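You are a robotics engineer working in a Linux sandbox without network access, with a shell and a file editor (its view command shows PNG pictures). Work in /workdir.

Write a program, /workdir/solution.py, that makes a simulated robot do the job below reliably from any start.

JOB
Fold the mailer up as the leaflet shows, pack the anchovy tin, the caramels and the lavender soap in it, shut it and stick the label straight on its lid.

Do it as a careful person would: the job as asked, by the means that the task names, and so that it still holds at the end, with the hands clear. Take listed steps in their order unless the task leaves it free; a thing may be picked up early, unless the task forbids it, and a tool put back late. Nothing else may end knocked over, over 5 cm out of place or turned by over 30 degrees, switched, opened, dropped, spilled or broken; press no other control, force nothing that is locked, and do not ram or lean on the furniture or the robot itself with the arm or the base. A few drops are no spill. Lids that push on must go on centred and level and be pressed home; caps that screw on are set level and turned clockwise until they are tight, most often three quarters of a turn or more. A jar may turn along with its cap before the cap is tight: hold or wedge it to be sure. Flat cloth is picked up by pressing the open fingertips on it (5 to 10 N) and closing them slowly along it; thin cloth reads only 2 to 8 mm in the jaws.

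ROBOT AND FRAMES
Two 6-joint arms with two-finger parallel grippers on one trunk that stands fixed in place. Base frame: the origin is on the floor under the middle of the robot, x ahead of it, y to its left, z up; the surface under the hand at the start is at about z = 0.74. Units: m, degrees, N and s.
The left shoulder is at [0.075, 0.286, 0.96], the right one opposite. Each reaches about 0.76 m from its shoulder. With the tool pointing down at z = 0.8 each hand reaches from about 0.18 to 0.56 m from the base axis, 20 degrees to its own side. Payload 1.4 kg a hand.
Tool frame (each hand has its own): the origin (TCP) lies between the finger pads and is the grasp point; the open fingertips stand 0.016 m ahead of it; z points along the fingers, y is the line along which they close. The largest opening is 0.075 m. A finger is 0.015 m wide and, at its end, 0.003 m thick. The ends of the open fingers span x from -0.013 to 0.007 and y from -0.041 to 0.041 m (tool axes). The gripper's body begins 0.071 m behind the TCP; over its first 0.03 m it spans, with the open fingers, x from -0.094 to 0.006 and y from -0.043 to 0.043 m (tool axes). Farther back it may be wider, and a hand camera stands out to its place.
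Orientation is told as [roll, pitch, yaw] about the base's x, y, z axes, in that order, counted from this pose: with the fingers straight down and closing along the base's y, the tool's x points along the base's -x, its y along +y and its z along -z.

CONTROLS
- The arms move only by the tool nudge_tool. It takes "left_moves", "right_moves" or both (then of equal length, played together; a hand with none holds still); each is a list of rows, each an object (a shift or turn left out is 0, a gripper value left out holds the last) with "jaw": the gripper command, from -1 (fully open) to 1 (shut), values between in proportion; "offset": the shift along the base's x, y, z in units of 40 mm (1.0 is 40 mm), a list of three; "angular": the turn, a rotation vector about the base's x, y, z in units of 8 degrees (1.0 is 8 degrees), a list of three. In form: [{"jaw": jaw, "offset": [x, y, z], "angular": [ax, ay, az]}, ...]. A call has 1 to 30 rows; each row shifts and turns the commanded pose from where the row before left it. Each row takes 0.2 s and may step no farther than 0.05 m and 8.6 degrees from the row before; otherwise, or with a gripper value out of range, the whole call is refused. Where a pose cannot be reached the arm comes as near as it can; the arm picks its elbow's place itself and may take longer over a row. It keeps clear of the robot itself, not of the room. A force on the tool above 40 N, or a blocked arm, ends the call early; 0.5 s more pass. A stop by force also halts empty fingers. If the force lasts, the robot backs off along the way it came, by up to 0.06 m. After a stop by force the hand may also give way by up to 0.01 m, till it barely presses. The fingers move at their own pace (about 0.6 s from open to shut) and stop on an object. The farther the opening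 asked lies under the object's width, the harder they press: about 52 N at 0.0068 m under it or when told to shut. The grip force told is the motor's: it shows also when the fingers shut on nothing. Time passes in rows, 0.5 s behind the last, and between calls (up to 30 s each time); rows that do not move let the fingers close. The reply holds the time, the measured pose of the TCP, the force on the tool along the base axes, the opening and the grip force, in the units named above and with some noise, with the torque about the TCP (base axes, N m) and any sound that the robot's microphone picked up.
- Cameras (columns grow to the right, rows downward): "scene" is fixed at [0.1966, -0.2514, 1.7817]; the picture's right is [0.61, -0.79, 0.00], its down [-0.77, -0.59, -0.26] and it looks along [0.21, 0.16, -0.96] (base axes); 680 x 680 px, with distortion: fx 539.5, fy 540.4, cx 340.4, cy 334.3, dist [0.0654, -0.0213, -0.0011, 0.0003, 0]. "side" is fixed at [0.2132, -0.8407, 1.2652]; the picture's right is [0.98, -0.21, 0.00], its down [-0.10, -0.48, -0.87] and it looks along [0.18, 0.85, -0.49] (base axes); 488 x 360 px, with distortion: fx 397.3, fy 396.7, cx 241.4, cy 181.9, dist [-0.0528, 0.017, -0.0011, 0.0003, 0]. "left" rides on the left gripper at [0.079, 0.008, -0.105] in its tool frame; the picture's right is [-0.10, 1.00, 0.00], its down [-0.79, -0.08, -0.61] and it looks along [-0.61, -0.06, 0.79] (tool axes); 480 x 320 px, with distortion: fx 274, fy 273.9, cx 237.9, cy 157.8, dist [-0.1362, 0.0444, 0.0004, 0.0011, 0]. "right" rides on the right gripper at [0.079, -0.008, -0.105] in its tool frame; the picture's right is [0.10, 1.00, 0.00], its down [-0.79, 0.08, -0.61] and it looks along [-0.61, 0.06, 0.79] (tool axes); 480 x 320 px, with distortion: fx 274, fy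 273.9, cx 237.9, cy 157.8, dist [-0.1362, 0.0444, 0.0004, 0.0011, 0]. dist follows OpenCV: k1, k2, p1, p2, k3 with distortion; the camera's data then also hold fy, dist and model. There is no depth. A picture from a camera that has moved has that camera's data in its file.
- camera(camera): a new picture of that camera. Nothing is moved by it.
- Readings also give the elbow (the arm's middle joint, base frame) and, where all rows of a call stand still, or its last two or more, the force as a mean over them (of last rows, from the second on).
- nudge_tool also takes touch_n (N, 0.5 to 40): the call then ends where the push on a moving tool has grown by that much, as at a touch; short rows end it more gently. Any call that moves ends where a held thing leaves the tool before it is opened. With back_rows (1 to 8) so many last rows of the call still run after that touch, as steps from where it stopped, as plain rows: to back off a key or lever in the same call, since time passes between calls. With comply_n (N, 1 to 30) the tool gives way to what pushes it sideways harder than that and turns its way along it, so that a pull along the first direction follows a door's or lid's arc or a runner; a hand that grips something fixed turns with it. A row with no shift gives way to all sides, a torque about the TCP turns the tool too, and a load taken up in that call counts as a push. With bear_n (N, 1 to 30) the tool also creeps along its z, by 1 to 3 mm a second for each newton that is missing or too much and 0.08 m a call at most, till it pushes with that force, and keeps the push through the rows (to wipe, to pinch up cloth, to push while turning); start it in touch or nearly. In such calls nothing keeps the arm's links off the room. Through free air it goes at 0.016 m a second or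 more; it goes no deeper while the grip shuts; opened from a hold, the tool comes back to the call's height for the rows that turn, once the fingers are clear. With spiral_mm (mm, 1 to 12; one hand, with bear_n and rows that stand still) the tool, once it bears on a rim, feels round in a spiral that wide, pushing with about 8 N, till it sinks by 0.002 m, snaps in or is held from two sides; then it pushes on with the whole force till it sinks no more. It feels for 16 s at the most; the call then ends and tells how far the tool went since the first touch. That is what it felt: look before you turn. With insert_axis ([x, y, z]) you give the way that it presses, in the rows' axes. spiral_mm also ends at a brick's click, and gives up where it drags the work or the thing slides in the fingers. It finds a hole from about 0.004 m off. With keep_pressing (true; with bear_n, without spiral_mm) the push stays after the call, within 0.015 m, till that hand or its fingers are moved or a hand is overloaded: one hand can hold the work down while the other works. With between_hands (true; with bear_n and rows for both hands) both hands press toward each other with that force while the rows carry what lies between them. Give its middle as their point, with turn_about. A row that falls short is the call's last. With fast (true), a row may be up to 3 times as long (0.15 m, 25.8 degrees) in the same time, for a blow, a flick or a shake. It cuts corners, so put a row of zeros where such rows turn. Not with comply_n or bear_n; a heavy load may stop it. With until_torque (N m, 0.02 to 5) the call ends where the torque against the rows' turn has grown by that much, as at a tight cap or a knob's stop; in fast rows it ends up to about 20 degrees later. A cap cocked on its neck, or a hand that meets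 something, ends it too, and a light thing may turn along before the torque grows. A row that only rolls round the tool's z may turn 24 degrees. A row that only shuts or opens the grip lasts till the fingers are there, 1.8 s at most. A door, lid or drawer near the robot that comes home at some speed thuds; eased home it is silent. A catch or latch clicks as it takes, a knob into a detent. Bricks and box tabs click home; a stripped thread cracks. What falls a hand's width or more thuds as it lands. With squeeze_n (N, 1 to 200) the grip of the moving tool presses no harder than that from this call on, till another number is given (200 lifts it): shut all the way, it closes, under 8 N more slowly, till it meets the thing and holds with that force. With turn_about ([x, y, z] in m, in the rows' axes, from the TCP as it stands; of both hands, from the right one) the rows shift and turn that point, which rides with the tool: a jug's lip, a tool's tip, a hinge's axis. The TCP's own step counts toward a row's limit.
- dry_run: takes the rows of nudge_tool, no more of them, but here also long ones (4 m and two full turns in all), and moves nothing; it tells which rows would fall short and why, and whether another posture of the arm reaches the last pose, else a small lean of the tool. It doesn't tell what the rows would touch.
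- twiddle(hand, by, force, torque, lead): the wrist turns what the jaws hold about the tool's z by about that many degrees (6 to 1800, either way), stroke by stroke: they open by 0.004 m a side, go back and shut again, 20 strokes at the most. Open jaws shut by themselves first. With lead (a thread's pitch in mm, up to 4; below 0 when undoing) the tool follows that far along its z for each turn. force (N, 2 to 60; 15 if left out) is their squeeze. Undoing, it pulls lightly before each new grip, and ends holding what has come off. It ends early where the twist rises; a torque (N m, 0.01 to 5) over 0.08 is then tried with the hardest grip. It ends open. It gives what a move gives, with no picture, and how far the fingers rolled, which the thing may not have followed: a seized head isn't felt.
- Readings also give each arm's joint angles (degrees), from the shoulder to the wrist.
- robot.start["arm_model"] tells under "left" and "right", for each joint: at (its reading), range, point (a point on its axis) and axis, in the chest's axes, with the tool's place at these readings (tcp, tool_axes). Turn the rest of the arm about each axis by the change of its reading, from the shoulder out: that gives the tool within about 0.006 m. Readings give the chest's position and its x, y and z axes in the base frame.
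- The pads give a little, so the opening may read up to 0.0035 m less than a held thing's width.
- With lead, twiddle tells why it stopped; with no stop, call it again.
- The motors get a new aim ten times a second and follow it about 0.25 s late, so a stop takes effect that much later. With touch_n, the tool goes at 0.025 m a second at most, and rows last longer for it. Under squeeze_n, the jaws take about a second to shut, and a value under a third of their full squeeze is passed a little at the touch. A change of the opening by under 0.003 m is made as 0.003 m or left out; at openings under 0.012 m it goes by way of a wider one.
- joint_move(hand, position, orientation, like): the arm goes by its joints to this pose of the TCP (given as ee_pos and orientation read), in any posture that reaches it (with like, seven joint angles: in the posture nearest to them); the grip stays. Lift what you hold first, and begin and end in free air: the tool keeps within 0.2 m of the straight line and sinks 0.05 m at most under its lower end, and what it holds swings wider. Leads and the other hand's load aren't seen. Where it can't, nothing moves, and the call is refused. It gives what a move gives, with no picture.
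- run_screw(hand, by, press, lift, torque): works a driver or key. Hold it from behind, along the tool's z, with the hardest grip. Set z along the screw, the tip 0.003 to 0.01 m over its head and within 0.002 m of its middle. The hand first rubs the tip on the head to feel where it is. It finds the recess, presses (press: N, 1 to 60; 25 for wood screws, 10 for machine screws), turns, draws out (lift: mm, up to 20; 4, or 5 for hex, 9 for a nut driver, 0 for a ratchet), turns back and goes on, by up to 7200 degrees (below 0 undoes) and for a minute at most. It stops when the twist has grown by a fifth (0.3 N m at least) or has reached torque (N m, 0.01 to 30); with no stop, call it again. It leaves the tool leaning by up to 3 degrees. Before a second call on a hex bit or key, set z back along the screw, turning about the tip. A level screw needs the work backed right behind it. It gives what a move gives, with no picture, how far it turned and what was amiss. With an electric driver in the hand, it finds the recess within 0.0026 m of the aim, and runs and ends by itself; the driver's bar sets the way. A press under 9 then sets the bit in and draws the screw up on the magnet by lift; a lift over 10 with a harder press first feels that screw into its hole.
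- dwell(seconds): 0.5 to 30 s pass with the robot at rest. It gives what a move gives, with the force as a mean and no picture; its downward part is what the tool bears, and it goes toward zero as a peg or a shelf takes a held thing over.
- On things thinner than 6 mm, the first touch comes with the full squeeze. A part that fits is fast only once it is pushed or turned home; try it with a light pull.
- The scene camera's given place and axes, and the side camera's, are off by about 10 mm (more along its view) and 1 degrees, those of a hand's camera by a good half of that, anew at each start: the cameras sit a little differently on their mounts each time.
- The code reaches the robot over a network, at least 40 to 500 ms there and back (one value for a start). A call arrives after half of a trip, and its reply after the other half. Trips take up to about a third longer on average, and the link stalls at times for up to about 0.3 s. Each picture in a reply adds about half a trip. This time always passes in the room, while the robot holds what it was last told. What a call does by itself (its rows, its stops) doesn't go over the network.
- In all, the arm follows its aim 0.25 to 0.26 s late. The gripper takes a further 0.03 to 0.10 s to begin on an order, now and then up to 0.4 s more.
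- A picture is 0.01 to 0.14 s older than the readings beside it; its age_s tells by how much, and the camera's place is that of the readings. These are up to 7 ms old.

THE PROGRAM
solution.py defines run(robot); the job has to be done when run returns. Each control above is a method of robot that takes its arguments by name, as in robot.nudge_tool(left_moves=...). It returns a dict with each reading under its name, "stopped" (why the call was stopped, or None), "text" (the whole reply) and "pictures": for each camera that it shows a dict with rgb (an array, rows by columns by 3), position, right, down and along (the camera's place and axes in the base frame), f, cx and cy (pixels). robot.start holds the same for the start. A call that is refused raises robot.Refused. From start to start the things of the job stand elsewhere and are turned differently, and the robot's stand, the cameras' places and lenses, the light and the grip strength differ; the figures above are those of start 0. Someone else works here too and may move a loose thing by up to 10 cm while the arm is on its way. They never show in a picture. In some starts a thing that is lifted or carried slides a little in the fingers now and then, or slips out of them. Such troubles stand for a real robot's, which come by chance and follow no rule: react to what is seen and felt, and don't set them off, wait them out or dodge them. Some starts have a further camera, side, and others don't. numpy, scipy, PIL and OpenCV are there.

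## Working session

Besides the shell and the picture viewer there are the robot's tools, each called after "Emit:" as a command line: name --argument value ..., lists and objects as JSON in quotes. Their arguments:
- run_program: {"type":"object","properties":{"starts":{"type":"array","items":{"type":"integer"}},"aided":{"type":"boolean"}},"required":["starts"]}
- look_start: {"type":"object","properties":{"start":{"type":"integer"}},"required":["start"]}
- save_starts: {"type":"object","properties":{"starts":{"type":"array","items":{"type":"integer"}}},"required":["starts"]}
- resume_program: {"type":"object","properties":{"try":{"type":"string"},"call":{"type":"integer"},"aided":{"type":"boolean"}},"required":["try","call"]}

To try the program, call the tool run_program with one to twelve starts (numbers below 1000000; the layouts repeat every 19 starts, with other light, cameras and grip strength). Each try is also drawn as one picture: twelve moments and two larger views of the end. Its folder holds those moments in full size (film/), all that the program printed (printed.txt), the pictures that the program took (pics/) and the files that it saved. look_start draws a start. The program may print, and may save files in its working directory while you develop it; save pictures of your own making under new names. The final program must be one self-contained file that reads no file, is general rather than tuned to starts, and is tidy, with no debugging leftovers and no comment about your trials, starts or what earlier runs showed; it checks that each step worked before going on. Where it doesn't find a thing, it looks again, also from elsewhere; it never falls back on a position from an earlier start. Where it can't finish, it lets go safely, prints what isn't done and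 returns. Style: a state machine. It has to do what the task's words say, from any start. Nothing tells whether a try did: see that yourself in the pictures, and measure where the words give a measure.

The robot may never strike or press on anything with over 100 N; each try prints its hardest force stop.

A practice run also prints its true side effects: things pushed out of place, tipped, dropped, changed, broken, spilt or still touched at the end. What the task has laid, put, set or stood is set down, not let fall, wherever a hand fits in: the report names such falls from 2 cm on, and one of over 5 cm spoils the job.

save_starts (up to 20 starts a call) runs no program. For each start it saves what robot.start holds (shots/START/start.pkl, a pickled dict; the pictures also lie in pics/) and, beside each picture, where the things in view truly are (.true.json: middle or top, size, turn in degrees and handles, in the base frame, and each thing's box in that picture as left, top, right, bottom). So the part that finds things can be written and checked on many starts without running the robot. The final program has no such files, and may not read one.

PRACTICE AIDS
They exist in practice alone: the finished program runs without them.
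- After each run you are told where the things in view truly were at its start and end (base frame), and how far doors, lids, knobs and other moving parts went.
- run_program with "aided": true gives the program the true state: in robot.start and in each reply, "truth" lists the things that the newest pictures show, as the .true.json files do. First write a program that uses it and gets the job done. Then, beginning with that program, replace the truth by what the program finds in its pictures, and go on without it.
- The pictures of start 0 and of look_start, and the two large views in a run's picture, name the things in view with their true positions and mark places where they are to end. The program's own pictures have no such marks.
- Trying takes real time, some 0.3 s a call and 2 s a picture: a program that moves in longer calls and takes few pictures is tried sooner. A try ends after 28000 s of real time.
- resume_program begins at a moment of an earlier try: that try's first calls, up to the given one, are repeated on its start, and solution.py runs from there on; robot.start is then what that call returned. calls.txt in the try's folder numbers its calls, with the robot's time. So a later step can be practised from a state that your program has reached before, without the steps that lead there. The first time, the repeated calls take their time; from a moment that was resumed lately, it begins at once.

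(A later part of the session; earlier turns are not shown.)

```bash
cd /workdir; cat src/d_fold.py
```

```text
# ---------------------------------------------------------------- folding

AHEAD, LEFT = np.array([1.0, 0.0, 0.0]), np.array([0.0, 1.0, 0.0])
SPINE = np.array([0.007, 0.0, 0.016])  # the end of the fingers' straight edge


PRY_OPENING = 0.075


def jaws_at(opening):
    return 1 - 2 * opening / 0.075


def pad(R, facing, opening=PRY_OPENING):
    """The inner corner of that fingertip whose pad faces the given way."""
    return SPINE - np.array([0, opening / 2, 0]) * np.sign(R[:, 1] @ facing)


def sided(hand, yaw, ahead, leftward):
    """Tool axes as given for work on the left side, mirrored for the right."""
    return aim(SIDE[hand] * yaw, ahead, SIDE[hand] * leftward)


def on_panel(panel, angles, x, y, off=0.0):
    """Where a point of a panel's outer face lies, or a point this far off it."""
    return place(folded(angles)[panel], [x, y, -off])


def behind_edge(T, edge, R, tip, depth):
    """The tool pose in which a finger lies against an edge of the panel T and reaches behind it."""
    along = R[:, 2] - max(0.0, R[:, 2] @ T[:3, 2]) * T[:3, 2]
    return tip_at(place(T, edge) + depth * unit(along), R, tip)


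class Folder:
    """The moves that fold the mailer; all places are in the mailer's frame."""

    def __init__(self, hands):
        self.hands = hands
        self.box = np.eye(4)
        self.angles = {}
        self.things = {}
        self.loads = {}

    def at(self, point, R, tip=TIP):
        return self.box @ tip_at(point, R, tip)

    def way(self, vector):
        return self.box[:3, :3] @ np.asarray(vector, float)

    def rise(self, hand, height):
        goal = self.hands[hand].goal
        self.hands.go(hand, shifted(goal, UP * max(0.0, TABLE + height - place(goal, TIP)[2])))

    def slabs(self):
        """All that a hand has to keep clear of."""
        panels = folded(self.angles)
        raised = [name for name in PANELS if abs(panels[name][2, 2] - 1) + abs(panels[name][2, 3]) > 0.003]
        return [Slab(self.box @ panels[name], PANELS[name][3], CARD) for name in raised] + list(self.things.values())

    def router(self, hand, jaw=None):
        opening = self.hands[hand].opening if jaw is None else 0.075 * (1 - jaw) / 2
        return Router(self.hands, hand, self.slabs(), opening, self.loads.get(hand))

    def travel(self, hand, pose, height, jaw=None):
        """To a pose, by way of a height over the table."""
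        self.rise(hand, height)
        above = shifted(pose, UP * max(0.0, TABLE + height - place(pose, TIP)[2]))
        self.hands.go(hand, *self.router(hand, jaw).route(above), pose, jaw=jaw, rest=1, free=True)

    def park(self, hand, height=0.12):
        s = SIDE[hand]
        self.travel(hand, tip_at([0.33, s * 0.25, TABLE + height], aim(0, 5, 0)), height)

    def hold(self, hand, x, y, R, force=20.0, height=0.08):
        """Press the mailer down with the shut fingers."""
        self.travel(hand, self.at([x, y, 0.015], R), height, SHUT)
        self.bear(hand, x, y, R, force)

    def bear(self, hand, x, y, R, force):
        self.hands.go(hand, self.at([x, y, CARD], R), step=0.005, push=-3 * UP)
        self.hands.press(hand, -force * UP)

    def let_go(self, hand, height=0.08):
        """Ease the push, and draw the fingers back along their length."""
        arm = self.hands[hand]
        self.hands.press(hand, -2 * UP)
        here = arm.pose
        back = -here[:3, 2] / max(0.5, -here[2, 2])
        self.hands.go(hand, shifted(here, 0.012 * UP), step=0.006)
        self.hands.go(hand, shifted(here, 0.012 * UP + (height - 0.012) * back))

    def reach_edge(self, hand, edge, inward, R, force):
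        """Set an open finger on the table beside a flat panel and push its pad against the cut edge.

        Gives the height at which the fingertip reads there.
        """
        arm, go = self.hands[hand], self.hands.go
        arm.contact = tip = pad(R, inward)
        go(hand, self.at(edge - 0.011 * inward + 0.008 * UP, R, tip), step=0.008, rest=1, free=True)
        go(hand, self.at(edge - 0.009 * inward, R, tip), step=0.003, push=-2.5 * UP, rest=1)
        ground = np.clip(place(arm.pose, tip)[2] - TABLE, -0.003, 0.004)
        self.trace("down", hand, tip)
        go(hand, self.at(edge - 0.008 * inward + ground * UP, R, tip), push=-1.0 * UP)
        go(hand, self.at(edge + ground * UP, R, tip), step=0.002, push=self.way(3 * inward - 1.0 * UP))
        self.hands.press(hand, self.way(force * inward - 1.5 * UP))
        self.trace("edge", hand, tip)
        return ground

    def swing(self, hand, crease, goal, station, force=0.0, most=10.0, step=6.0, gain=150.0, rows=3):
        """Turn a crease to an angle; station(angle) gives the pose, the way the panel moves and a further push.

        The push that the crease needs is found on the way, from how far the fingertip trails.
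        """
        arm, start = self.hands[hand], self.angles.get(crease, 0.0)
        marks = np.linspace(start, goal, int(abs(goal - start) / step) + 2)
        for last, mark in zip(marks, marks[1:]):
            poses, normals, pushes = zip(*[station(a) for a in np.linspace(last, mark, rows + 1)[1:]])
            self.angles[crease] = mark
            for _ in range(3):
                self.hands.follow({hand: [self.box @ T for T in poses]},
                                  pushes={hand: [self.way(p + force * n) for p, n in zip(pushes, normals)]})
                lag = (place(arm.goal, arm.contact) - place(arm.pose, arm.contact)) @ self.way(normals[-1])
                self.trace(f"swing {mark:.0f} force {force:.1f}", hand, arm.contact)
                spent, force = force >= most, np.clip(force + gain * lag, 0.0, most)
                if lag < 0.006 or spent or not gain:
                    break
                poses, normals, pushes = poses[-1:] * 2, normals[-1:] * 2, pushes[-1:] * 2
        return force

    def set_crease(self, hand, crease, station, force, seconds=8.0):
        """Hold a fold till it has set, and ease it back to where it will rest."""
        fold = self.angles[crease]
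        self.hands.call("dwell", seconds=seconds)
        self.trace("held", hand, self.hands[hand].contact)
        rest = 0.62 * (fold - 5)
        angles = np.linspace(fold, rest - 4, int((fold - rest) / 6) + 2)[1:]
        poses, normals, _ = zip(*[station(a) for a in angles])
        self.angles[crease] = rest
        self.hands.follow({hand: [self.box @ T for T in poses]}, pushes={hand: [
            self.way(n) * force * max(0.0, (a - rest) / (fold - rest) - 0.3) for a, n in zip(angles, normals)]})
        self.trace("eased", hand, self.hands[hand].contact)

    def leave(self, hand, away, distance=0.04):
        """Move off a panel, and back along the fingers."""
        arm = self.hands[hand]
        off = shifted(arm.goal, self.way(away))
        self.hands.go(hand, off, shifted(off, -distance * off[:3, 2]), step=0.015)
        arm.contact = TIP

    # ------------------------------------------------------------ front and back

    def crease_walls(self, back=72.0, front=70.0):
        """Crease the back wall by lifting all that lies before it, and the front wall on the way down."""
        edge, ground = np.array([-0.1208, -0.036, 0.0]), 0.0

        def prying(a):
            T, R = inverse(folded({"back": a})["back"]), aim(97, 5, 15)
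            return tip_at(place(T, edge) + ground * UP, R, pad(R, AHEAD)), T[:3, 2], 8 * T[:3, 0]

        def resting(a):
            T, R = inverse(folded({"back": a})["back"]), aim(92, 24, 24)
            return behind_edge(T, edge, R, pad(R, AHEAD), 0.018), T[:3, 2], T[:3, 0] * np.interp(a, [20, 50], [2.5, 0])

        self.travel("right", self.box @ shifted(prying(0)[0], [-0.012, 0, 0.03]), 0.06, OPEN)
        self.hold("left", 0.092, 0.02, aim(-72, -5, -40), 20)
        self.look()
        self.lifted = True
        ground = self.reach_edge("right", edge, AHEAD, prying(0)[0][:3, :3], 8)
        self.hands.press("right", self.way(8 * AHEAD + 0.5 * UP), 3)
        self.swing("right", "back", 4, prying, 0.5, gain=0, step=4, rows=4)
        self.swing("right", "back", 34, prying, 1.5, most=3, step=6, gain=50, rows=4)
        self.hands.call("dwell", seconds=3)
        self.swing("right", "back", 10, prying, 0.0, gain=0, step=12, rows=5)
        self.leave("right", [-0.012, 0, 0], 0.0)
        self.look()
        self.hands.go("right", self.box @ shifted(resting(8)[0], [-0.02, 0, 0]), step=0.01, rest=1, free=True)
        self.hands["right"].contact = pad(resting(8)[0][:3, :3], AHEAD)
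        self.hands.go("right", self.box @ resting(8)[0], step=0.004, push=self.way(resting(8)[2]))
        self.angles["back"] = 8.0
        self.hands.press("left", -14 * UP)
        force = self.swing("right", "back", back, resting, 1.0, most=3, step=8, gain=50, rows=4)
        self.set_crease("right", "back", resting, force, 6)

        rest = self.angles["back"]
        self.let_go("left", 0.06)

        def on_floor(a):
            R = aim(np.interp(a, [10, 35], [-20, -65]), 0, -32)
            return self.at(place(inverse(folded({"back": a})["back"]), [0.015, 0.02, CARD + 0.001]), R)

        self.hands.go("left", shifted(on_floor(rest), 0.02 * UP), on_floor(rest), step=0.015, rest=1)
        self.trace("over", "left")
        down = np.linspace(rest, 7, 12)
        self.hands.follow({"left": [on_floor(a) for a in down], "right": [self.box @ resting(a - 1)[0] for a in down]})
        self.trace("tipped", "right", self.hands["right"].contact)
        self.lifted, self.angles["front"] = False, 20.0
        station = self.front_station(edge[1])
        pose, normal, push = station(20)
        self.hands.follow({"left": line(on_floor(7), on_floor(0), 0.0012), "right": [self.box @ pose] * 5},
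                          pushes={"left": -22 * UP, "right": self.way(push + 2 * normal)})
        self.trace("pressed", "right", self.hands["right"].contact)
        self.swing("right", "front", 40, station, 2.5, most=8, step=5, gain=150)
        self.hands.press("left", -15 * UP)
        force = self.swing("right", "front", front, station, 2.5, most=5, step=8, gain=100)
        self.set_crease("right", "front", station, force, 5)
        self.leave("right", [-0.008, 0, 0], 0.03)
        self.let_go("left")

    def front_station(self, y, along=3.0, opening=PRY_OPENING):
        def station(a):
            T = folded({"front": a})["front"]
            R = aim(92, np.interp(a, [60, 110, 150], [24, 5, 0]), 24)
            return (behind_edge(T, [-0.1208, y, 0], R, pad(R, AHEAD, opening), 0.015), T[:3, 2],
                    T[:3, 0] * np.interp(a, [25, 55], [along, 0]))
        return station

    def overfold_front(self, fold):
        station = self.front_station(-0.06, 1.5, 0.04)
        rest = self.angles["front"]
        self.hold("left", 0.015, 0.075, aim(-50, 0, -35), 18, 0.10)
        start = self.box @ shifted(station(rest)[0], [-0.012, 0, 0])
        self.travel("right", start, 0.09, jaws_at(0.04))
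        self.hands["right"].contact = pad(station(rest)[0][:3, :3], AHEAD, 0.04)
        force = self.swing("right", "front", fold, station, 1.0, most=5, step=10, gain=100)
        self.set_crease("right", "front", station, force)
        self.leave("right", [-0.012, 0, 0])
        self.let_go("left")

    def overfold_back(self, fold):
        """Push the back wall over by the left wing of the lid."""
        def station(a):
            T = folded({"back": a})["back"]
            R = aim(30, np.interp(a, [45, 80], [16, 3]), np.interp(a, [60, 110], [-58, -45]))
            return behind_edge(T, [0.185, 0.14, 0], R, SPINE, np.interp(a, [35, 60], [0.016, 0.025])), T[:3, 2], np.zeros(3)

        rest = self.angles["back"]
        self.hands.go("left", tip_at([0.33, 0.25, TABLE + 0.1], aim(0, 10, -20)))
        if fold < 110:
            self.hold("right", -0.025, -0.045, aim(90, 16, 28), 15, 0.10)
        else:
            self.hold("right", -0.016, -0.15, aim(-30, 2, 39), 20, 0.10)
        start = station(rest - 6)[0]
        self.hands.go("left", self.box @ shifted(start, 0.045 * LEFT), jaw=SHUT)
        self.hands.go("left", self.box @ start, step=0.015, rest=1, free=True)
        self.trace("behind", "left", SPINE)
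        self.hands["left"].contact = SPINE
        force = self.swing("left", "back", fold, station, 0.5, most=3, step=8, gain=60)
        self.set_crease("left", "back", station, force)
        pose, normal, _ = station(self.angles["back"] - 6)
        self.hands.go("left", self.box @ tip_at(place(pose, TIP) + 0.05 * LEFT, aim(30, 16, -50)))
        self.hands["left"].contact = TIP
        self.let_go("right")

    # ------------------------------------------------------------ ears

    def fold_ear(self, hand, end, fold):
        """Push an ear round low down, where the push hardly moves its wall."""
        s, ear, helper = SIDE[hand], f"{hand} {end} ear", OTHER[hand]
        x, spot, lean, swings = {
            "front": (-0.075, (0.018, -0.035), (120, 2, 26), [(58, 20, -13), (60, 16, -18), (50, 16, -17)]),
            "back": (0.075, (-0.036, -0.036), (80, -5, 34), [(40, -12, -30), (52, 12, -31), (62, 20, -29)]),
        }[end]

        def station(a):
            T = folded({**self.angles, ear: a})[ear]
            R = sided(hand, *[np.interp(a, [0, 70, 145], k) for k in zip(*swings)])
            return tip_at(place(T, [x, s * 0.138, -0.005]), R), T[:3, 2], np.zeros(3)

        self.park(hand)
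        self.hold(helper, spot[0], s * spot[1], sided(hand, *lean), 22, 0.10)
        start = self.box @ station(self.angles.get(ear, 0.0) - 18)[0]
        self.travel(hand, shifted(start, self.way([0, 0.04 * s, 0.02])), 0.05, SHUT)
        self.hands.go(hand, start, step=0.012, rest=1, free=True)
        force = self.swing(hand, ear, fold, station, 0.7, most=3, step=10, gain=80)
        self.set_crease(hand, ear, station, min(force, 1.2))
        self.leave(hand, -0.012 * station(self.angles[ear])[1], 0.08)
        self.let_go(helper, 0.10)

    # ------------------------------------------------------------ sides

    def bend_side(self, hand, outer, roll):
        """Take a side strip to be bent so; gives the pose of its inner wall."""
        self.angles.update({hand + " outer": outer, hand + " top": roll / 2, hand + " inner": roll / 2})
        return folded(self.angles)[hand + " inner"]

    def hold_floor(self, hand, force=22.0):
        self.hold(hand, 0.0, SIDE[hand] * 0.035, sided(hand, -100, 9, -25), force, 0.10)

    def pry_side(self, hand):
        s, ground = SIDE[hand], 0.0
        edge, inward, R = np.array([-0.014, s * 0.227, 0.0]), -s * LEFT, sided(hand, 4, 21, -5)

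        def prying(a):
            end = place(self.bend_side(hand, 1, a), edge)
            chord = unit(np.array([edge[0], s * 0.0983, 0]) - end)
            return (tip_at(end + ground * UP, R, pad(R, inward)), s * np.cross(chord, AHEAD),
                    chord * np.interp(a, [30, 50], [9, 7]))

        self.travel(hand, self.box @ shifted(prying(0)[0], -0.012 * inward + 0.03 * UP), 0.06, OPEN)
        ground = self.reach_edge(hand, edge, inward, R, 9)
        self.hands.press(hand, self.way(9 * inward + 0.5 * UP), 3)
        self.angles["pry"] = 0.0
        self.swing(hand, "pry", 6, prying, 0.5, gain=0, step=7, rows=4)
        self.swing(hand, "pry", 44, prying, 1.5, most=3, step=8, gain=50, rows=4)
        self.hands.call("dwell", seconds=3)
        self.swing(hand, "pry", 20, prying, 0.0, gain=0, step=15, rows=5)
        self.leave(hand, -0.015 * inward, 0.0)

    def crease_side(self, hand):
        """Get a finger under the raised end of a strip, pinch it, and crease its outer wall."""
        s, arm = SIDE[hand], self.hands[hand]
        edge, inward, opening = np.array([-0.005, s * 0.227, 0.0]), -s * LEFT, 0.05
        outer, start = self.angles[hand + " outer"], self.angles[hand + " top"] + self.angles[hand + " inner"]

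        def under(k):
            T = self.bend_side(hand, outer + k * (18 - outer), start + k * (24 - start))
            R = sided(hand, 0, 15, np.interp(k, [0, 1], [-32, -42]))
            depth = min(0.03, (place(T, edge)[2] - 0.003) / -R[2, 2])
            return behind_edge(T, edge, R, pad(R, inward, opening), depth), T[:3, 2], -s * T[:3, 1] * 1.0

        def pinched(outer, roll):
            T = self.bend_side(hand, outer, roll)
            R = T[:3, :3] @ rx(-s * 90) @ aim(0, 20, 0)
            return self.box @ tip_at(place(T, [-0.002, s * 0.197, CARD / 2]), R)

        first = under(0)[0]
        self.hands.go(hand, self.box @ shifted(first, -0.025 * inward + 0.002 * UP), step=0.01, jaw=jaws_at(opening), rest=1, free=True)
        arm.contact = pad(first[:3, :3], inward, opening)
        self.hands.go(hand, self.box @ first, step=0.005, push=self.way(1.5 * inward))
        self.trace("under", hand, arm.contact)
        for k in (0.33, 0.66, 1.0):
            pose, normal, push = under(k)
            self.hands.go(hand, self.box @ pose, step=0.006, push=self.way(push + 1.2 * normal))
            self.trace("lifted", hand, arm.contact)
        arm.contact = TIP
        self.hands.go(hand, pinched(25, 27), step=0.004, jaw=SHUT, squeeze_n=20, rest=4)
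        self.trace(f"pinched {arm.opening}", hand)
        for stops in (np.linspace((25, 27), (55, 16), 8), np.linspace((55, 16), (86, 8), 8)):
            self.hands.follow({hand: [pinched(*a) for a in stops[1:]]}, pushes={hand: self.way(1.5 * inward)})
            self.trace("raised", hand)
        self.hands.call("dwell", seconds=6)
        self.trace("held", hand)
        self.hands.follow({hand: [pinched(*a) for a in np.linspace((86, 8), (50, 16), 8)[1:]]})
        self.hands.grip(hand, jaws_at(0.03), squeeze_n=200)
        self.leave(hand, np.zeros(3), 0.05)

    def straddle(self, hand, stops):
        """Lead two open fingertips along stops: each one's place outward and up (mm), then the push (N)."""
        s = SIDE[hand]

        def station(stop):
            lead, trail = np.array([[-8, s * stop[0], stop[1]], [-8, s * stop[2], stop[3]]]) / 1000
            R = rx(-s * np.degrees(np.arctan2(stop[1] - stop[3], stop[2] - stop[0]))) @ aim(0, 24, 0)
            return (self.at((lead + trail) / 2, R), jaws_at(min(0.075, np.linalg.norm(lead - trail))),
                    self.way([0, s * stop[4], stop[5]]))

        if len(stops) == 1:
            return station(stops[0])[0]
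        for last, stop in zip(stops, stops[1:]):
            poses, jaws, pushes = zip(*[station(k) for k in np.linspace(last, stop, 5)[1:]])
            self.hands.follow({hand: poses}, {hand: jaws}, pushes={hand: pushes}, squeeze_n=25)
            self.trace(f"rolled {stop[:4]} {self.hands[hand].opening} {self.hands.reply[hand + '_grip_force']}", hand)

    def roll_side(self, hand):
        """One open finger turns the inner wall over while the other backs the outer wall."""
        stops = [[172, 64, 211, 25, 0, 0], [150, 76, 189, 37, -0.7, 0.3], [122, 85, 161, 46, -1.2, 0.1],
                 [92, 85, 131, 46, -2.2, -1.2], [84, 81, 121, 44, -2.4, -2.6], [77, 75, 113, 42, -1.5, -3.6],
                 [70, 59, 102, 36, 0, -3.6], [65, 43, 101, 33, 0, -3], [66, 31, 101, 27, 0, -3], [73, 24, 101, 23, 0, -2]]
        first = self.straddle(hand, stops[:1])
        self.hands.go(hand, shifted(first, self.way([0, SIDE[hand] * 0.035, 0.02])), first, jaw=OPEN, rest=1, free=True)
        self.straddle(hand, stops)

    def draw_ears(self, hand):
        """Lay the open fingers across two ears and close them: that pulls the front and the back upright."""
        s, R, edge = SIDE[hand], sided(hand, 90, 0, -46), np.array([-0.016, 0, 0.004])
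        heights, openings = np.linspace(0.064, 0.053, 11), np.linspace(0.072, 0.032, 11)
        over = [self.at([0, s * 0.099, z], R, edge) for z in heights]
        self.hands[hand].contact = edge
        self.travel(hand, shifted(over[0], 0.012 * UP), 0.10, jaws_at(openings[0]))
        self.hands.go(hand, over[0], step=0.004, push=-2 * UP)
        self.hands.press(hand, -7 * UP)
        self.trace("on ears", hand, edge)
        self.hands.follow({hand: over[1:]}, {hand: jaws_at(openings[1:])}, rest=2, pushes={hand: -12 * UP})
        self.trace("drawn", hand, edge)

    def lock_side(self, hand):
        """Pinch the double wall lightly and let the pads slide down it: that draws the tabs into their slots."""
        s = SIDE[hand]

        def astride(y, z):
            return self.at([-0.008, s * y, z], aim(0, 24, 0))

        arm, self.hands.heard = self.hands[hand], ""
        self.hands.go(hand, astride(0.095, 0.031), step=0.0012, jaw=SHUT, rest=2, squeeze_n=200)
        self.trace(f"pinched {arm.opening} {self.hands.reply[hand + '_grip_force']}", hand)
        for squeeze in (10, 13, 8):
            self.hands.grip(hand, jaws_at(0.018), squeeze_n=200)
            if "click" in self.hands.heard:
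                break
            self.hands.go(hand, astride(0.095, 0.031), step=0.004, rest=1)
            self.hands.grip(hand, SHUT, squeeze_n=squeeze)
            self.trace(f"pinched {arm.opening} {self.hands.reply[hand + '_grip_force']}", hand)
            for push, z in zip((8, 13, 17, 20, 23, 26, 29), np.linspace(0.031, 0.013, 7)):
                self.hands.go(hand, astride(0.095, z), step=0.002, push=-push * UP, rest=1)
                self.trace(f"slid {push} {arm.opening} {self.hands.reply[hand + '_grip_force']}", hand)
                if "click" in self.hands.heard or arm.tip[2] < TABLE + 0.012:
                    break
            self.hands.go(hand, astride(0.095, arm.tip[2] - TABLE), rest=2)
        self.hands.grip(hand, jaws_at(0.035), squeeze_n=200)
        self.hands.go(hand, self.at([-0.02, s * 0.092, 0.085], aim(0, 24, 0)))

    def press_home(self, hand, force=25.0, x=0.0):
        s, edge = SIDE[hand], np.array([-0.016, 0, 0.004])
        R = rz(-s * 14) @ sided(hand, 90, 0, -43)
        self.hands[hand].contact = edge
        self.travel(hand, self.at([x, s * 0.092, 0.08], R, edge), 0.10, SHUT)
        self.hands.go(hand, self.at([x, s * 0.092, 0.067], R, edge), step=0.004, push=-2 * UP)
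        for k in (0.4, 0.7, 1.0):
            self.hands.press(hand, -force * k * UP, 4)
            self.trace("home", hand, edge)

    def lift_off(self, hand):
        """Take the fingers off the top of a side."""
        self.hands.press(hand, -2 * UP, 4)
        self.hands.go(hand, shifted(self.hands[hand].goal, 0.03 * UP), step=0.008)
        self.hands[hand].contact = TIP

    lifted = False

    def look(self):
        pass

    def trace(self, text, hand=None, tip=TIP):
        pass
```

```bash
cd /workdir; cat src/e_pack.py src/f_lid.py; cat solution.py; cat dev/aid.py dev/devrun.py
```

```text
# ---------------------------------------------------------------- the goods

GOODS = {
    "anchovy tin": {"size": (0.092, 0.048, 0.018), "hand": "left", "bed": 0.054, "lean": 10},
    "caramels": {"size": (0.085, 0.042, 0.018), "hand": "left", "bed": -0.057, "lean": -10},
    "lavender soap": {"size": (0.062, 0.040, 0.018), "hand": "right", "bed": -0.003, "lean": 0},
}
GRASP = tip_at([-0.003, 0, 0.006], aim(0, 28, 0))  # the tool in the frame of a thing that it holds


class Packer(Folder):
    """The moves that carry the goods."""

    def fetch(self, name, pose, to):
        """Draw a thing that lies far off nearer, with the fingertips pressed on its top."""
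        hand, height = GOODS[name]["hand"], GOODS[name]["size"][2]
        start, end = pose[:3, 3] + height * UP, np.r_[to, TABLE + height]
        outward = start - [0.075, SIDE[hand] * 0.286, 0]
        R = rz(np.degrees(np.arctan2(outward[1], outward[0]))) @ aim(0, 35, 0)
        self.travel(hand, tip_at(start + 0.014 * UP, R, SPINE), 0.08, SHUT)
        self.hands.go(hand, tip_at(start, R, SPINE), step=0.005, push=-4 * UP, rest=1)
        self.trace("on top", hand)
        self.hands.go(hand, tip_at(end, R, SPINE), step=0.008, push=-4 * UP + 1.5 * unit(end - start), rest=1)
        self.trace("fetched", hand)
        self.let_go(hand)

    def pick(self, name, pose):
        hand, (length, width, _) = GOODS[name]["hand"], GOODS[name]["size"]
        arm, router = self.hands[hand], self.router(hand, OPEN)
        tool = max((pose @ frame(R=rz(flip)) @ GRASP for flip in (0, 180)), key=lambda T: router.room(T, arm.middle)[0])
        self.travel(hand, shifted(tool, 0.03 * UP), 0.09, OPEN)
        self.hands.go(hand, tool, step=0.008, rest=1, free=True)
        self.hands.settle(hand)
        self.hands.grip(hand, SHUT, squeeze_n=14)
        self.trace(f"gripped {arm.opening} {self.hands.reply[hand + '_grip_force']}", hand)
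        self.loads[hand] = place(inverse(GRASP), np.c_[rectangle(length - 0.012, width - 0.012), [0.009] * 4])
        self.rise(hand, 0.09)

    def put(self, name, pose, lean=0.0):
        """Set a thing down; with a lean, its one long edge comes first."""
        hand, width = GOODS[name]["hand"], GOODS[name]["size"][1]
        arm, tool = self.hands[hand], pose @ frame(UP * width / 2 * np.sin(np.radians(abs(lean))), rx(lean)) @ GRASP
        self.travel(hand, shifted(tool, 0.008 * UP), 0.095)
        self.hands.settle(hand)
        self.hands.go(hand, tool, step=0.003, push=-1.5 * UP, rest=1)
        self.trace(f"set {arm.opening}", hand)
        self.hands.grip(hand, jaws_at(width + 0.005), squeeze_n=200)
        del self.loads[hand]
        self.hands.go(hand, shifted(tool, pose[:3, :3] @ rx(lean) @ (0.025 * UP)), step=0.007)
        self.rise(hand, 0.09)

    def pack(self, name, pose):
        self.pick(name, pose)
        self.put(name, self.box @ frame([0.004, GOODS[name]["bed"], CARD]), GOODS[name]["lean"])


# ---------------------------------------------------------------- the lid

class Closer(Packer):
    """The moves that shut the mailer."""

    def fold_wing(self, hand, fold):
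        s, wing, helper = SIDE[hand], hand + " wing", OTHER[hand]
        swings, lid = [(48, -6, -32), (46, -2, -31), (40, 39, -30)], self.angles.get("lid", 0.0)

        def station(a):
            T = folded({**self.angles, wing: a, "lid": lid + np.interp(a, [0, 18, 45, 90, 155], [0, 11, 8, 2, -5])})[wing]
            R = sided(hand, *[np.interp(a, [0, 75, 155], k) for k in zip(*swings)])
            return tip_at(place(T, [0.176, s * 0.129, -0.005]), R), T[:3, 2], np.zeros(3)

        self.park(hand)
        self.press_home(helper, 18, -0.015)
        start = self.box @ station(self.angles.get(wing, 0.0) - 18)[0]
        self.travel(hand, shifted(start, self.way([0, 0.04 * s, 0.01])), 0.12, SHUT)
        self.hands.go(hand, start, step=0.012, rest=1, free=True)
        self.hands.settle(hand)
        force = self.swing(hand, wing, fold, station, 2.0, most=4.5, step=10, gain=100)
        self.set_crease(hand, wing, station, min(force, 1.5))
        self.leave(hand, -0.012 * station(self.angles[wing])[1], 0.06)
        self.lift_off(helper)

    @staticmethod
    def across(tilt):
        """Axes of the right tool with its jaws across the lid's edge."""
        return aim(0, tilt, 0) @ DOWN @ aim(90, 0, 28)

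    def crease_tuck(self):
        """Pinch the tuck flap from above and turn it forward about its crease."""
        def pinched(lid, tuck, depth=0.248):
            self.angles.update(lid=lid, tuck=tuck)
            T = folded(self.angles)["tuck"]
            return self.at(place(T, [depth, 0.015, CARD / 2]), self.across(self.angles["back"] - 90 + lid + tuck))

        lid = self.angles.get("lid", 0.0)
        self.park("left")
        self.travel("right", shifted(pinched(lid, 0, 0.255), self.way(-0.115 * LEFT)), 0.15, jaws_at(0.04))
        self.hands.go("right", pinched(lid, 0), step=0.012, rest=1, free=True)
        self.hands.settle("right")
        self.hands.grip("right", SHUT, squeeze_n=25)
        self.trace(f"pinched {self.hands['right'].opening}", "right")
        stops = np.linspace((lid, 0), (lid + 4, 76), 16)[1:]
        for part in np.split(stops, 3):
            self.hands.follow({"right": [pinched(*a) for a in part]}, pushes={"right": -3 * UP})
            self.trace("bent", "right")
        self.hands.call("dwell", seconds=8)
        self.trace("held", "right")
        self.hands.follow({"right": [pinched(*a) for a in np.linspace((lid + 4, 76), (lid, 43), 8)[1:]]})
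        self.hands.grip("right", jaws_at(0.03), squeeze_n=200)
        self.hands.go("right", pinched(lid, 43, 0.305), step=0.015)

    def fork(self, stops):
        """Lead the open right fingertips along stops.

        A stop holds the lid's angle, each tip's place (mm) along the lid from the tuck's crease and into the lid,
        and the push (N) in the same two ways.
        """
        def station(stop):
            T = folded({**self.angles, "lid": stop[0]})["lid"]
            lead, trail = place(T, [[0.2368 + u / 1000, 0.015, CARD / 2 + n / 1000] for u, n in (stop[1:3], stop[3:5])])
            R = self.across(np.degrees(np.arctan2(trail[2] - lead[2], trail[0] - lead[0])))
            return (self.at((lead + trail) / 2, R), jaws_at(np.linalg.norm(lead - trail)),
                    self.way(T[:3, :3] @ [stop[5], 0, stop[6]]))

        if len(stops) == 1:
            return station(stops[0])
        for last, stop in zip(stops, stops[1:]):
            poses, jaws, pushes = zip(*[station(k) for k in np.linspace(last, stop, 5)[1:]])
            self.angles["lid"] = stop[0]
            self.hands.follow({"right": poses}, {"right": jaws}, pushes={"right": pushes}, squeeze_n=20)
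            self.trace(f"forked {stop[:5]} {self.hands['right'].opening} {self.hands.reply['right_grip_force']}", "right")

    def fold_tuck(self):
        lid = self.angles["lid"]
        stops = [[lid, 40, 23, 52, -12, 0, 0], [lid, 28, 28, 38, -12, -0.5, 0], [lid, 14, 36, 22, -12, -2.5, 0],
                 [lid, -2, 39, 2, -10, -3.5, 0], [lid, -18, 35, -18, -6, -3.5, 0], [lid, -28, 26, -28, -3, -2.5, 0]]
        first, jaw, _ = self.fork(stops[:1])
        self.travel("right", first, 0.2, jaw)
        self.hands.settle("right")
        self.fork(stops)
        self.angles["tuck"] = 135.0

    def shut_lid(self):
        self.fork([[self.angles["lid"], -28, 26, -28, -3, -2.5, 0], [15, -22, 25, -30, -2, -1.5, 1], [35, -17, 24, -30, -2, -1, 1.5],
                   [50, -16, 23, -30, -2, -1, 2], [62, -15, 23, -30, -2, -1, 2], [72, -13, 24, -30, -2, -1, 2.5],
                   [75, 10, 16, -30, -2, 0, 3], [82, 20, 3, -30, -2, 0, 3], [91, 24, -2, -30, -2, 0, 5]])
import sys; sys.path.insert(0,'/workdir/dev')
from aid import *
def run(robot):
    QUIET[0]=False
    f,hs,spy=resume(robot,58,589)
    try:
        for h in HANDS:
            a=hs[h];print(h,'lead',np.degrees(a.lead).T);show(hs,h,'before');q=a.q.copy()
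            C=a.command;hs.call('joint_move',hand=h,position=C[:3,3].tolist(),orientation=Rotation.from_matrix(C[:3,:3]@DOWN).as_euler('xyz',degrees=True).tolist(),like=hs.reply[h+'_joint angles'])
            print(np.degrees(a.q-q),hs.reply['text'][-200:]);hs.send({h:[C]*3});print(np.degrees(a.q-q))
        hs.limber();hs.limber()
        for h in HANDS: print(h,'lead',np.degrees(hs[h].lead).T)
        f.fold_wing('left',155);f.look();QUIET[0]=True
        f.fold_wing('right',155);f.park('left');f.park('right');f.look();keep(f)
        f.crease_tuck();f.look();keep(f)
        f.fold_tuck();f.look();keep(f)
    except Trouble as e: print('TROUBLE',e)
    finally: spy.save()
from devrun import *
from sol import *
NAMES={'mailer front wall':'front','mailer back wall':'back','mailer lid':'lid','mailer tuck flap':'tuck'}
for h in HANDS:
    NAMES.update({f'mailer {h} front ear':f'{h} front ear',f'mailer {h} back ear':f'{h} back ear',f'mailer {h} lid wing':f'{h} wing',f'mailer {h} outer wall':f'{h} outer',f'mailer {h} wall top':f'{h} top',f'mailer {h} inner wall':f'{h} inner'})
QUIET=[False]
def _trace(self,text,hand=None,tip=TIP):
    spy=self.hands.robot;s=''
    if QUIET[0] and text.split()[0] in ('swing','down','edge','lifted','under','eased','behind','over','tipped','pressed') and not (text.startswith('swing') and np.linalg.norm(place(self.hands[hand].goal,tip)-place(self.hands[hand].pose,tip))>0.018): return
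    if text=='held':
        for c in ('side','scene'): self.hands.picture(c)
    if hand:
        a=self.hands[hand];I=inverse(self.box)
        s=f"{hand[0]} {place(I@a.pose,tip)*1e3} miss {(place(I@a.goal,tip)-place(I@a.pose,tip))*1e3} felt {I[:3,:3]@a.felt()}"
    A=spy.angles().replace('?','').split();last=spy.__dict__.get('lastA',[]);spy.lastA=A
    if text!='see': A=[a for a in A if a not in last]
    B=spy.box();B0=spy.__dict__.get('lastB','');spy.lastB=B
    print(f"[{spy.n}] {text} {s} | {' '.join(A)} | {B if B!=B0 else ''}")
Folder.trace=_trace
def see(f,cams=('scene','side')):
    spy=f.hands.robot
    for c in cams: f.hands.picture(c)
    m=spy.truth['mailer'];f.box=on_table(*m['centre'][:2],m['yaw']+90)
    f.angles={NAMES[n]:t['now'] for n,t in spy.truth.items() if n in NAMES};f.trace('see')
def resume(robot,run,n):
    o=restore(run,n);spy=Spy(robot,n)
    f,tr=o if isinstance(o,tuple) else (Folder(o),{})
    f.__class__=TOP();[f.__dict__.setdefault(k,v) for k,v in TOP()(f.hands).__dict__.items()];f.hands.robot=spy;spy.truth={**tr,**spy.truth}
    return f,f.hands,spy
def keep(f): snap((f,f.hands.robot.truth),f.hands)
def _look(self):
    keep_=dict(self.angles);see(self);self.angles={**keep_,**self.angles}
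Folder.look=_look
def thing(f,name):
    t=f.hands.robot.truth[name];return on_table(*t['centre'][:2],t['yaw'])
def tell(f):
    for n in GOODS:
        t=f.hands.robot.truth[n];print('  ',n,place(inverse(f.box),t['centre'])*1e3,'yaw %.0f'%wrap(t['yaw']-heading(f.box),180),'tilt',t['tilt'],'' if n in f.hands.robot.fresh else '?')
"""Development harness: loads src/*.py into one namespace, logs calls, snapshots for resuming."""
import glob, pickle, sys, types, os, numpy as np
def load_src():
    if 'sol' in sys.modules: return sys.modules['sol']
    m=types.ModuleType('sol');sys.modules['sol']=m
    for f in sorted(glob.glob('/workdir/src/*.py')):
        exec(compile(open(f).read(),f,'exec'),m.__dict__)
    return m
S=load_src()
np.set_printoptions(precision=1,suppress=True,linewidth=200)
class Spy:
    """Wraps the robot: counts calls, keeps truth, logs."""
    def __init__(s,robot,n=0):
        s._r=robot;s.start=robot.start;s.Refused=robot.Refused;s.n=n;s.log=[];s.truth={t['name']:t for t in robot.start.get('truth',[])};s.fresh=set(s.truth);s.hook=None
    def __getattr__(s,name):
        def f(**kw):
            r=getattr(s._r,name)(**kw);s.n+=1
            for t in r.get('truth',[]): s.truth[t['name']]=t
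            s.fresh={t['name'] for t in r.get('truth',[])}
            for t in r.get('truth',[]):
                w=t['name'].split()
                if w[-1]=='ear' and f'mailer {w[2]} wall' not in s.fresh and f'mailer {w[2]} wall' in s.truth and abs(t['axis'][2])>0.3:
                    a=np.array(t['axis'])*np.sign(t['axis'][2]);n=f'mailer {w[2]} wall';y=np.radians(s.truth['mailer']['yaw']+90)
                    s.truth[n]={**s.truth[n],'now':np.degrees(np.arctan2(a[2],(a[0]*np.cos(y)+a[1]*np.sin(y))*(1 if w[2]=='back' else -1)))};s.fresh.add(n)
            s.log.append(dict(n=s.n,name=name,kw=kw,r=r,extra=s.hook() if s.hook else None))
            if r.get('stopped'): print(f'   [{s.n}] STOPPED',r['stopped'])
            for l in r['text'].split('\n'):
                if l.split(':')[0] in ('sound','heard','sounds','note') or 'short' in l: print(f'   [{s.n}] >>',l[:200])
            return r
        return f
    def angles(s):
        ab=lambda n:''.join(w[0] for w in n.split()[1:]).upper()
        return ' '.join(f"{ab(n)}={t['now']:.0f}{'' if n in s.fresh else '?'}" for n,t in sorted(s.truth.items()) if 'now' in t and abs(t['now'])>2.5)
    def box(s):
        m=s.truth.get('mailer');return m and '%.0f %.0f %.0f y%.0f t%.0f'%(*np.array(m['centre'])*1e3,m['yaw']+90,m['tilt'])
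    def save(s): pickle.dump(s.log,open('log.pkl','wb'))
def snap(obj,hands):
    spy=hands.robot;hands.robot=None
    pickle.dump(obj,open(f'ctx_{spy.n}.pkl','wb'));hands.robot=spy
    print(f'--- snapshot at call {spy.n}')
def restore(run,n):
    return pickle.load(open(glob.glob(f'/workdir/runs/{run:03d}_*')[0]+f'/ctx_{n}.pkl','rb'))
def show(hs,h,msg='',B=None):
    a=hs[h];B=np.eye(4) if B is None else B
    tip=S.place(S.inverse(B),a.tip)*1e3;m=a.miss()
    print(f"[{hs.robot.n}] {msg} {h[0]} tip {tip} miss {B[:3,:3].T@m[:3]*1e3} felt {B[:3,:3].T@a.felt()} | {hs.robot.angles()} | {hs.robot.box()}")
def TOP():
    c=S.Folder
    while c.__subclasses__(): c=c.__subclasses__()[0]
    return c
```

```bash
cd /workdir; cat runs/060_start5/printed.txt | cut -c1-220; ls runs/060_start5 runs/060_start5/pics | head -60
```

```text
left lead [[-0.  -0.8  0.1  0.3  0.1 -0. ]
 [ 0.3  1.5  0.8  1.   0.7  0.9]]
[589] before l tip [325.7 252.1 862. ] miss [ 4.2 -2.1 -2. ] felt [ 0.3 -0.4 -1.1] | BW=89? FW=89? LBE=89? LFE=90? LIW=86 LOW=90 LWT=93 RBE=90? RFE=90? RIW=87? ROW=90 RWT=92 | 380 -12 741 y-7 t0
[-0.1 -0.   0.   0.   0.  -0.1] t_joint angles: [8.2, 10.6, 0.0, 116.9, 48.8, 91.3, 10.3]
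right_elbow: [0.1281, -0.29, 1.219]
chest position: [-0.0001, -0.0001, 0.9599]
chest axes: [[1.0, 0.0, 0.0], [0.0, 1.0, 0.0], [0.0, 0.0, 1.0]]
[-0.1 -0.   0.   0.   0.  -0.1]
right lead [[-0.5  1.5 -2.5  2.7 -1.3 -1.4]
 [ 0.9  1.1  2.3  0.9  1.3  1.2]]
[591] before r tip [ 329.4 -253.6  861.2] miss [ 1.   3.8 -1.2] felt [-0.8  0.3  1.2] | BW=89? FW=89? LBE=89? LFE=90? LIW=86 LOW=90 LWT=93 RBE=90? RFE=90? RIW=87? ROW=90 RWT=92 | 380 -12 741 y-7 t0
[ 0.   1.7 -3.6  1.5 -0.1 -0.1] joint angles: [8.3, 12.3, 0.0, 113.3, 50.3, 91.2, 10.2]
right_elbow: [0.135, -0.2889, 1.2182]
chest position: [-0.0001, -0.0001, 0.9599]
chest axes: [[1.0, 0.0, 0.0], [0.0, 1.0, 0.0], [0.0, 0.0, 1.0]]
[ 0.1  1.8 -3.7  2.2 -0.1 -0.1]
left lead [[-0.1  0.  -0.4  0.4 -0.1 -0.1]
 [ 0.4  1.1  1.1  0.9  0.9  0.9]]
right lead [[-0.  -0.2 -2.   0.2 -0.2 -0. ]
 [ 0.5  1.1  2.8  0.6  0.8  0.8]]
[607] home r [-17.6 -91.8  64. ] miss [ 2.6 -0.2  3. ] felt [-0.1 -1.1 -6.4] | BW=89 FW=89 LBE=89 LFE=90 LIW=86 LOW=90 LWT=93 RBE=90 RFE=90 RIW=87 ROW=90 RWT=92 | 380 -12 741 y-7 t0
[608] home r [-17.4 -92.3  63. ] miss [2.4 0.3 4. ] felt [ -0.4  -1.1 -11.7] |  | 
[609] home r [-17.5 -92.7  62.2] miss [2.5 0.7 4.8] felt [ -0.4  -1.2 -16.8] | RWT=93 | 
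[615] swing 11 force 2.0 l [ 49.1 127.8 117.3] miss [3.6 1.7 0.7] felt [-0.9 -0.2 -0.5] | BW=91 LLW=9 L=5 | 379 -11 741 y-7 t0
[616] swing 21 force 1.6 l [ 43.6 127.7 116.7] miss [-1.6  0.9 -0.5] felt [-1.6 -0.5 -0.7] | LLW=13 L=7 | 
[617] swing 30 force 1.7 l [ 40.8 127.6 116.2] miss [-4.5 -1.  -0.8] felt [-1.6 -1.8 -1.7] | LLW=16 L=8 | 
[618] swing 40 force 2.2 l [ 33.2 124.5 115.4] miss [-2.1 -1.  -0.4] felt [-1.7 -2.1 -1.1] | LLW=27 | 
[619] swing 49 force 2.4 l [ 29.4 119.6 115.8] miss [-3.  -0.2 -0.9] felt [-1.8 -2.2 -0.8] | LLW=35 | 
[620] swing 59 force 2.6 l [ 26.3 114.7 116.1] miss [-3.6 -0.3 -0.8] felt [-1.5 -2.9 -1.3] | LLW=44 | 
[621] swing 69 force 2.8 l [ 23.9 108.9 117. ] miss [-4.2 -0.2 -1.3] felt [-1.6 -3.4 -1.6] | LLW=53 | 
[622] swing 78 force 3.0 l [ 21.4 101.6 119.4] miss [-3.5  0.7 -2.9] felt [-0.6 -3.9 -2.1] | LLW=68 L=6 | 
[623] swing 88 force 3.0 l [ 16.8  92.4 120.5] miss [ 0.4  3.1 -3.1] felt [ 0.7 -3.1 -1.2] | LLW=88 | 
[624] swing 97 force 2.7 l [ 17.8  86.7 121.6] miss [-0.4  1.8 -3.4] felt [ 0.6 -3.1 -1.7] | LLW=96 | 
[625] swing 107 force 2.5 l [ 21.  80. 123.] miss [-2.2  1.5 -4.1] felt [ 1.2 -2.9 -1.4] | LLW=106 | 
[626] swing 117 force 2.3 l [ 25.3  73.5 124.2] miss [-4.   1.1 -4.6] felt [ 1.3 -2.8 -1.6] | LLW=117 | 
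[627] swing 126 force 2.0 l [ 29.6  68.5 124.9] miss [-4.5 -0.3 -4.8] felt [ 1.5 -2.5 -0.8] | LLW=126 | 
[628] swing 136 force 1.8 l [ 33.5  63.5 123.9] miss [-3.7 -1.3 -3.4] felt [ 1.6 -2.2 -0.7] | LLW=133 L=-3 | 
[629] swing 145 force 1.6 l [ 39.4  60.7 123.6] miss [-3.9 -3.8 -2.9] felt [ 2.4 -3.  -1.1] | LLW=141 L=-4 | 
[630] swing 155 force 1.6 l [ 44.9  54.1 124.4] miss [-2.9 -1.5 -3.9] felt [ 2.9 -2.4 -1.1] | LLW=152 L=-6 | 
[633] held l [ 46.8  52.9 126.3] miss [-4.8 -0.3 -5.8] felt [ 1.8 -1.5 -0.8] | FW=90 LLW=154 | 
[634] eased l [ 19.9  95.  113.7] miss [-2.7 -0.4  3.8] felt [-1.3  0.7  0.9] | BW=89 LLW=92 | 
[639] see  | BW=89 FW=90 LBE=89 LFE=90 LIW=86 LLW=92 LOW=90 LWT=93 RBE=90 RFE=90 RIW=87 ROW=90 RWT=92 | 
[645] home l [-15.1  92.4  63.2] miss [ 0.1 -0.4  3.8] felt [-0.4  0.4 -6.5] |  | 
[646] home l [-15.2  92.6  62. ] miss [ 0.2 -0.6  5. ] felt [ -0.5   0.5 -11.6] |  | 
[647] home l [-15.4  92.8  60.7] miss [ 0.4 -0.8  6.3] felt [ -0.7   0.7 -16.7] | LWT=94 | 
[672] held r [ 46.8 -52.7 121.5] miss [-2.9  0.1 -0.5] felt [-1.  -1.6  2.5] | BW=91 L=-5 RLW=154 | 
[682] see  | BW=89 FW=90 LBE=89 LFE=90 LIW=86 LLW=92 LOW=90 LWT=93 RBE=90 RFE=90 RIW=87 RLW=66 ROW=90 RWT=92 | 
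--- snapshot at call 682
[691] pinched 0.0024 r [ 66.6  17.1 191.8] miss [-1.6 -2.1 -1.5] felt [-0.1 -0.2  0.3] |  | 
[692] bent r [ 43.5  14.2 189.6] miss [13.8  0.8 -0.2] felt [ 3.5  1.1 -5.3] | BW=90 L=6 TF=15 | 378 -12 741 y-6 t0
[693] bent r [ 41.6  15.5 184.7] miss [ 9.  -0.5  1.5] felt [ 3.2  0.8 -3.1] | L=5 TF=44 | 379 -12 742 y-6 t0
[694] bent r [ 40.9  17.3 175.4] miss [ 4.7 -2.3  6.2] felt [ 1.2 -0.4 -2.3] | TF=72 | 380 -12 741 y-6 t0
[697] held r [ 40.9  17.  175.2] miss [ 4.8 -2.   6.3] felt [ 1.5 -0.3 -3. ] |  | 
[702] see  | BW=90 FW=90 LBE=89 LFE=90 LIW=86 LLW=92 LOW=90 LWT=93 RBE=90 RFE=90 RIW=87 RLW=67 ROW=90 RWT=92 TF=35 | 428 5 741 y-7 t0
--- snapshot at call 702
[708] forked [1.2, 28, 28, 38, -12] 0.0404 0.2 r [ 55.4  25.  232.5] miss [ -7.5 -10.  -20.5] felt [ 1.3  1.  -4.8] | TF=37 | 
[709] forked [1.2, 14, 36, 22, -12] 0.0492 0.0 r [ 51.5  24.2 213.6] miss [ -7.2  -9.2 -16.7] felt [ 1.   0.8 -6.1] | L=3 TF=43 | 
[710] forked [1.2, -2, 39, 2, -10] 0.0492 0.2 r [ 51.7  25.3 197.3] miss [ -9.6 -10.3 -18.4] felt [ 0.8  0.9 -7.2] | L=6 TF=51 | 
[711] forked [1.2, -18, 35, -18, -6] 0.04 0.0 r [ 57.5  25.5 181. ] miss [-15.  -10.5 -20.1] felt [-0.2  0.7 -6.7] | BW=91 L=10 TF=42 | 
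[712] forked [1.2, -28, 26, -28, -3] 0.029 0.3 r [ 49.2  25.  177.7] miss [ -3.5 -10.  -26.7] felt [ 1.6  1.3 -9.5] | L=11 TF=41 | 
[714] see  | BW=91 FW=90 LBE=89 LFE=90 LIW=86 LLW=92 LOW=90 LWT=93 L=11 RBE=90 RFE=90 RIW=87 RLW=67 ROW=90 RWT=92 TF=41 | 
--- snapshot at call 714
runs/060_start5:
calls.txt
ctx_682.pkl
ctx_702.pkl
ctx_714.pkl
film
film.png
log.pkl
pics
printed.txt
solution.py

runs/060_start5/pics:
669_side.json
669_side.png
713_side.json
713_side.png
714_scene.json
714_scene.png
719_scene.json
719_scene.png
720_side.json
720_side.png
752_side.json
752_side.png
753_scene.json
753_scene.png
762_scene.json
762_scene.png
763_side.json
763_side.png
777_side.json
777_side.png
778_scene.json
778_scene.png
782_scene.json
782_scene.png
783_side.json
783_side.png
794_scene.json
794_scene.png
795_side.json
795_side.png
```

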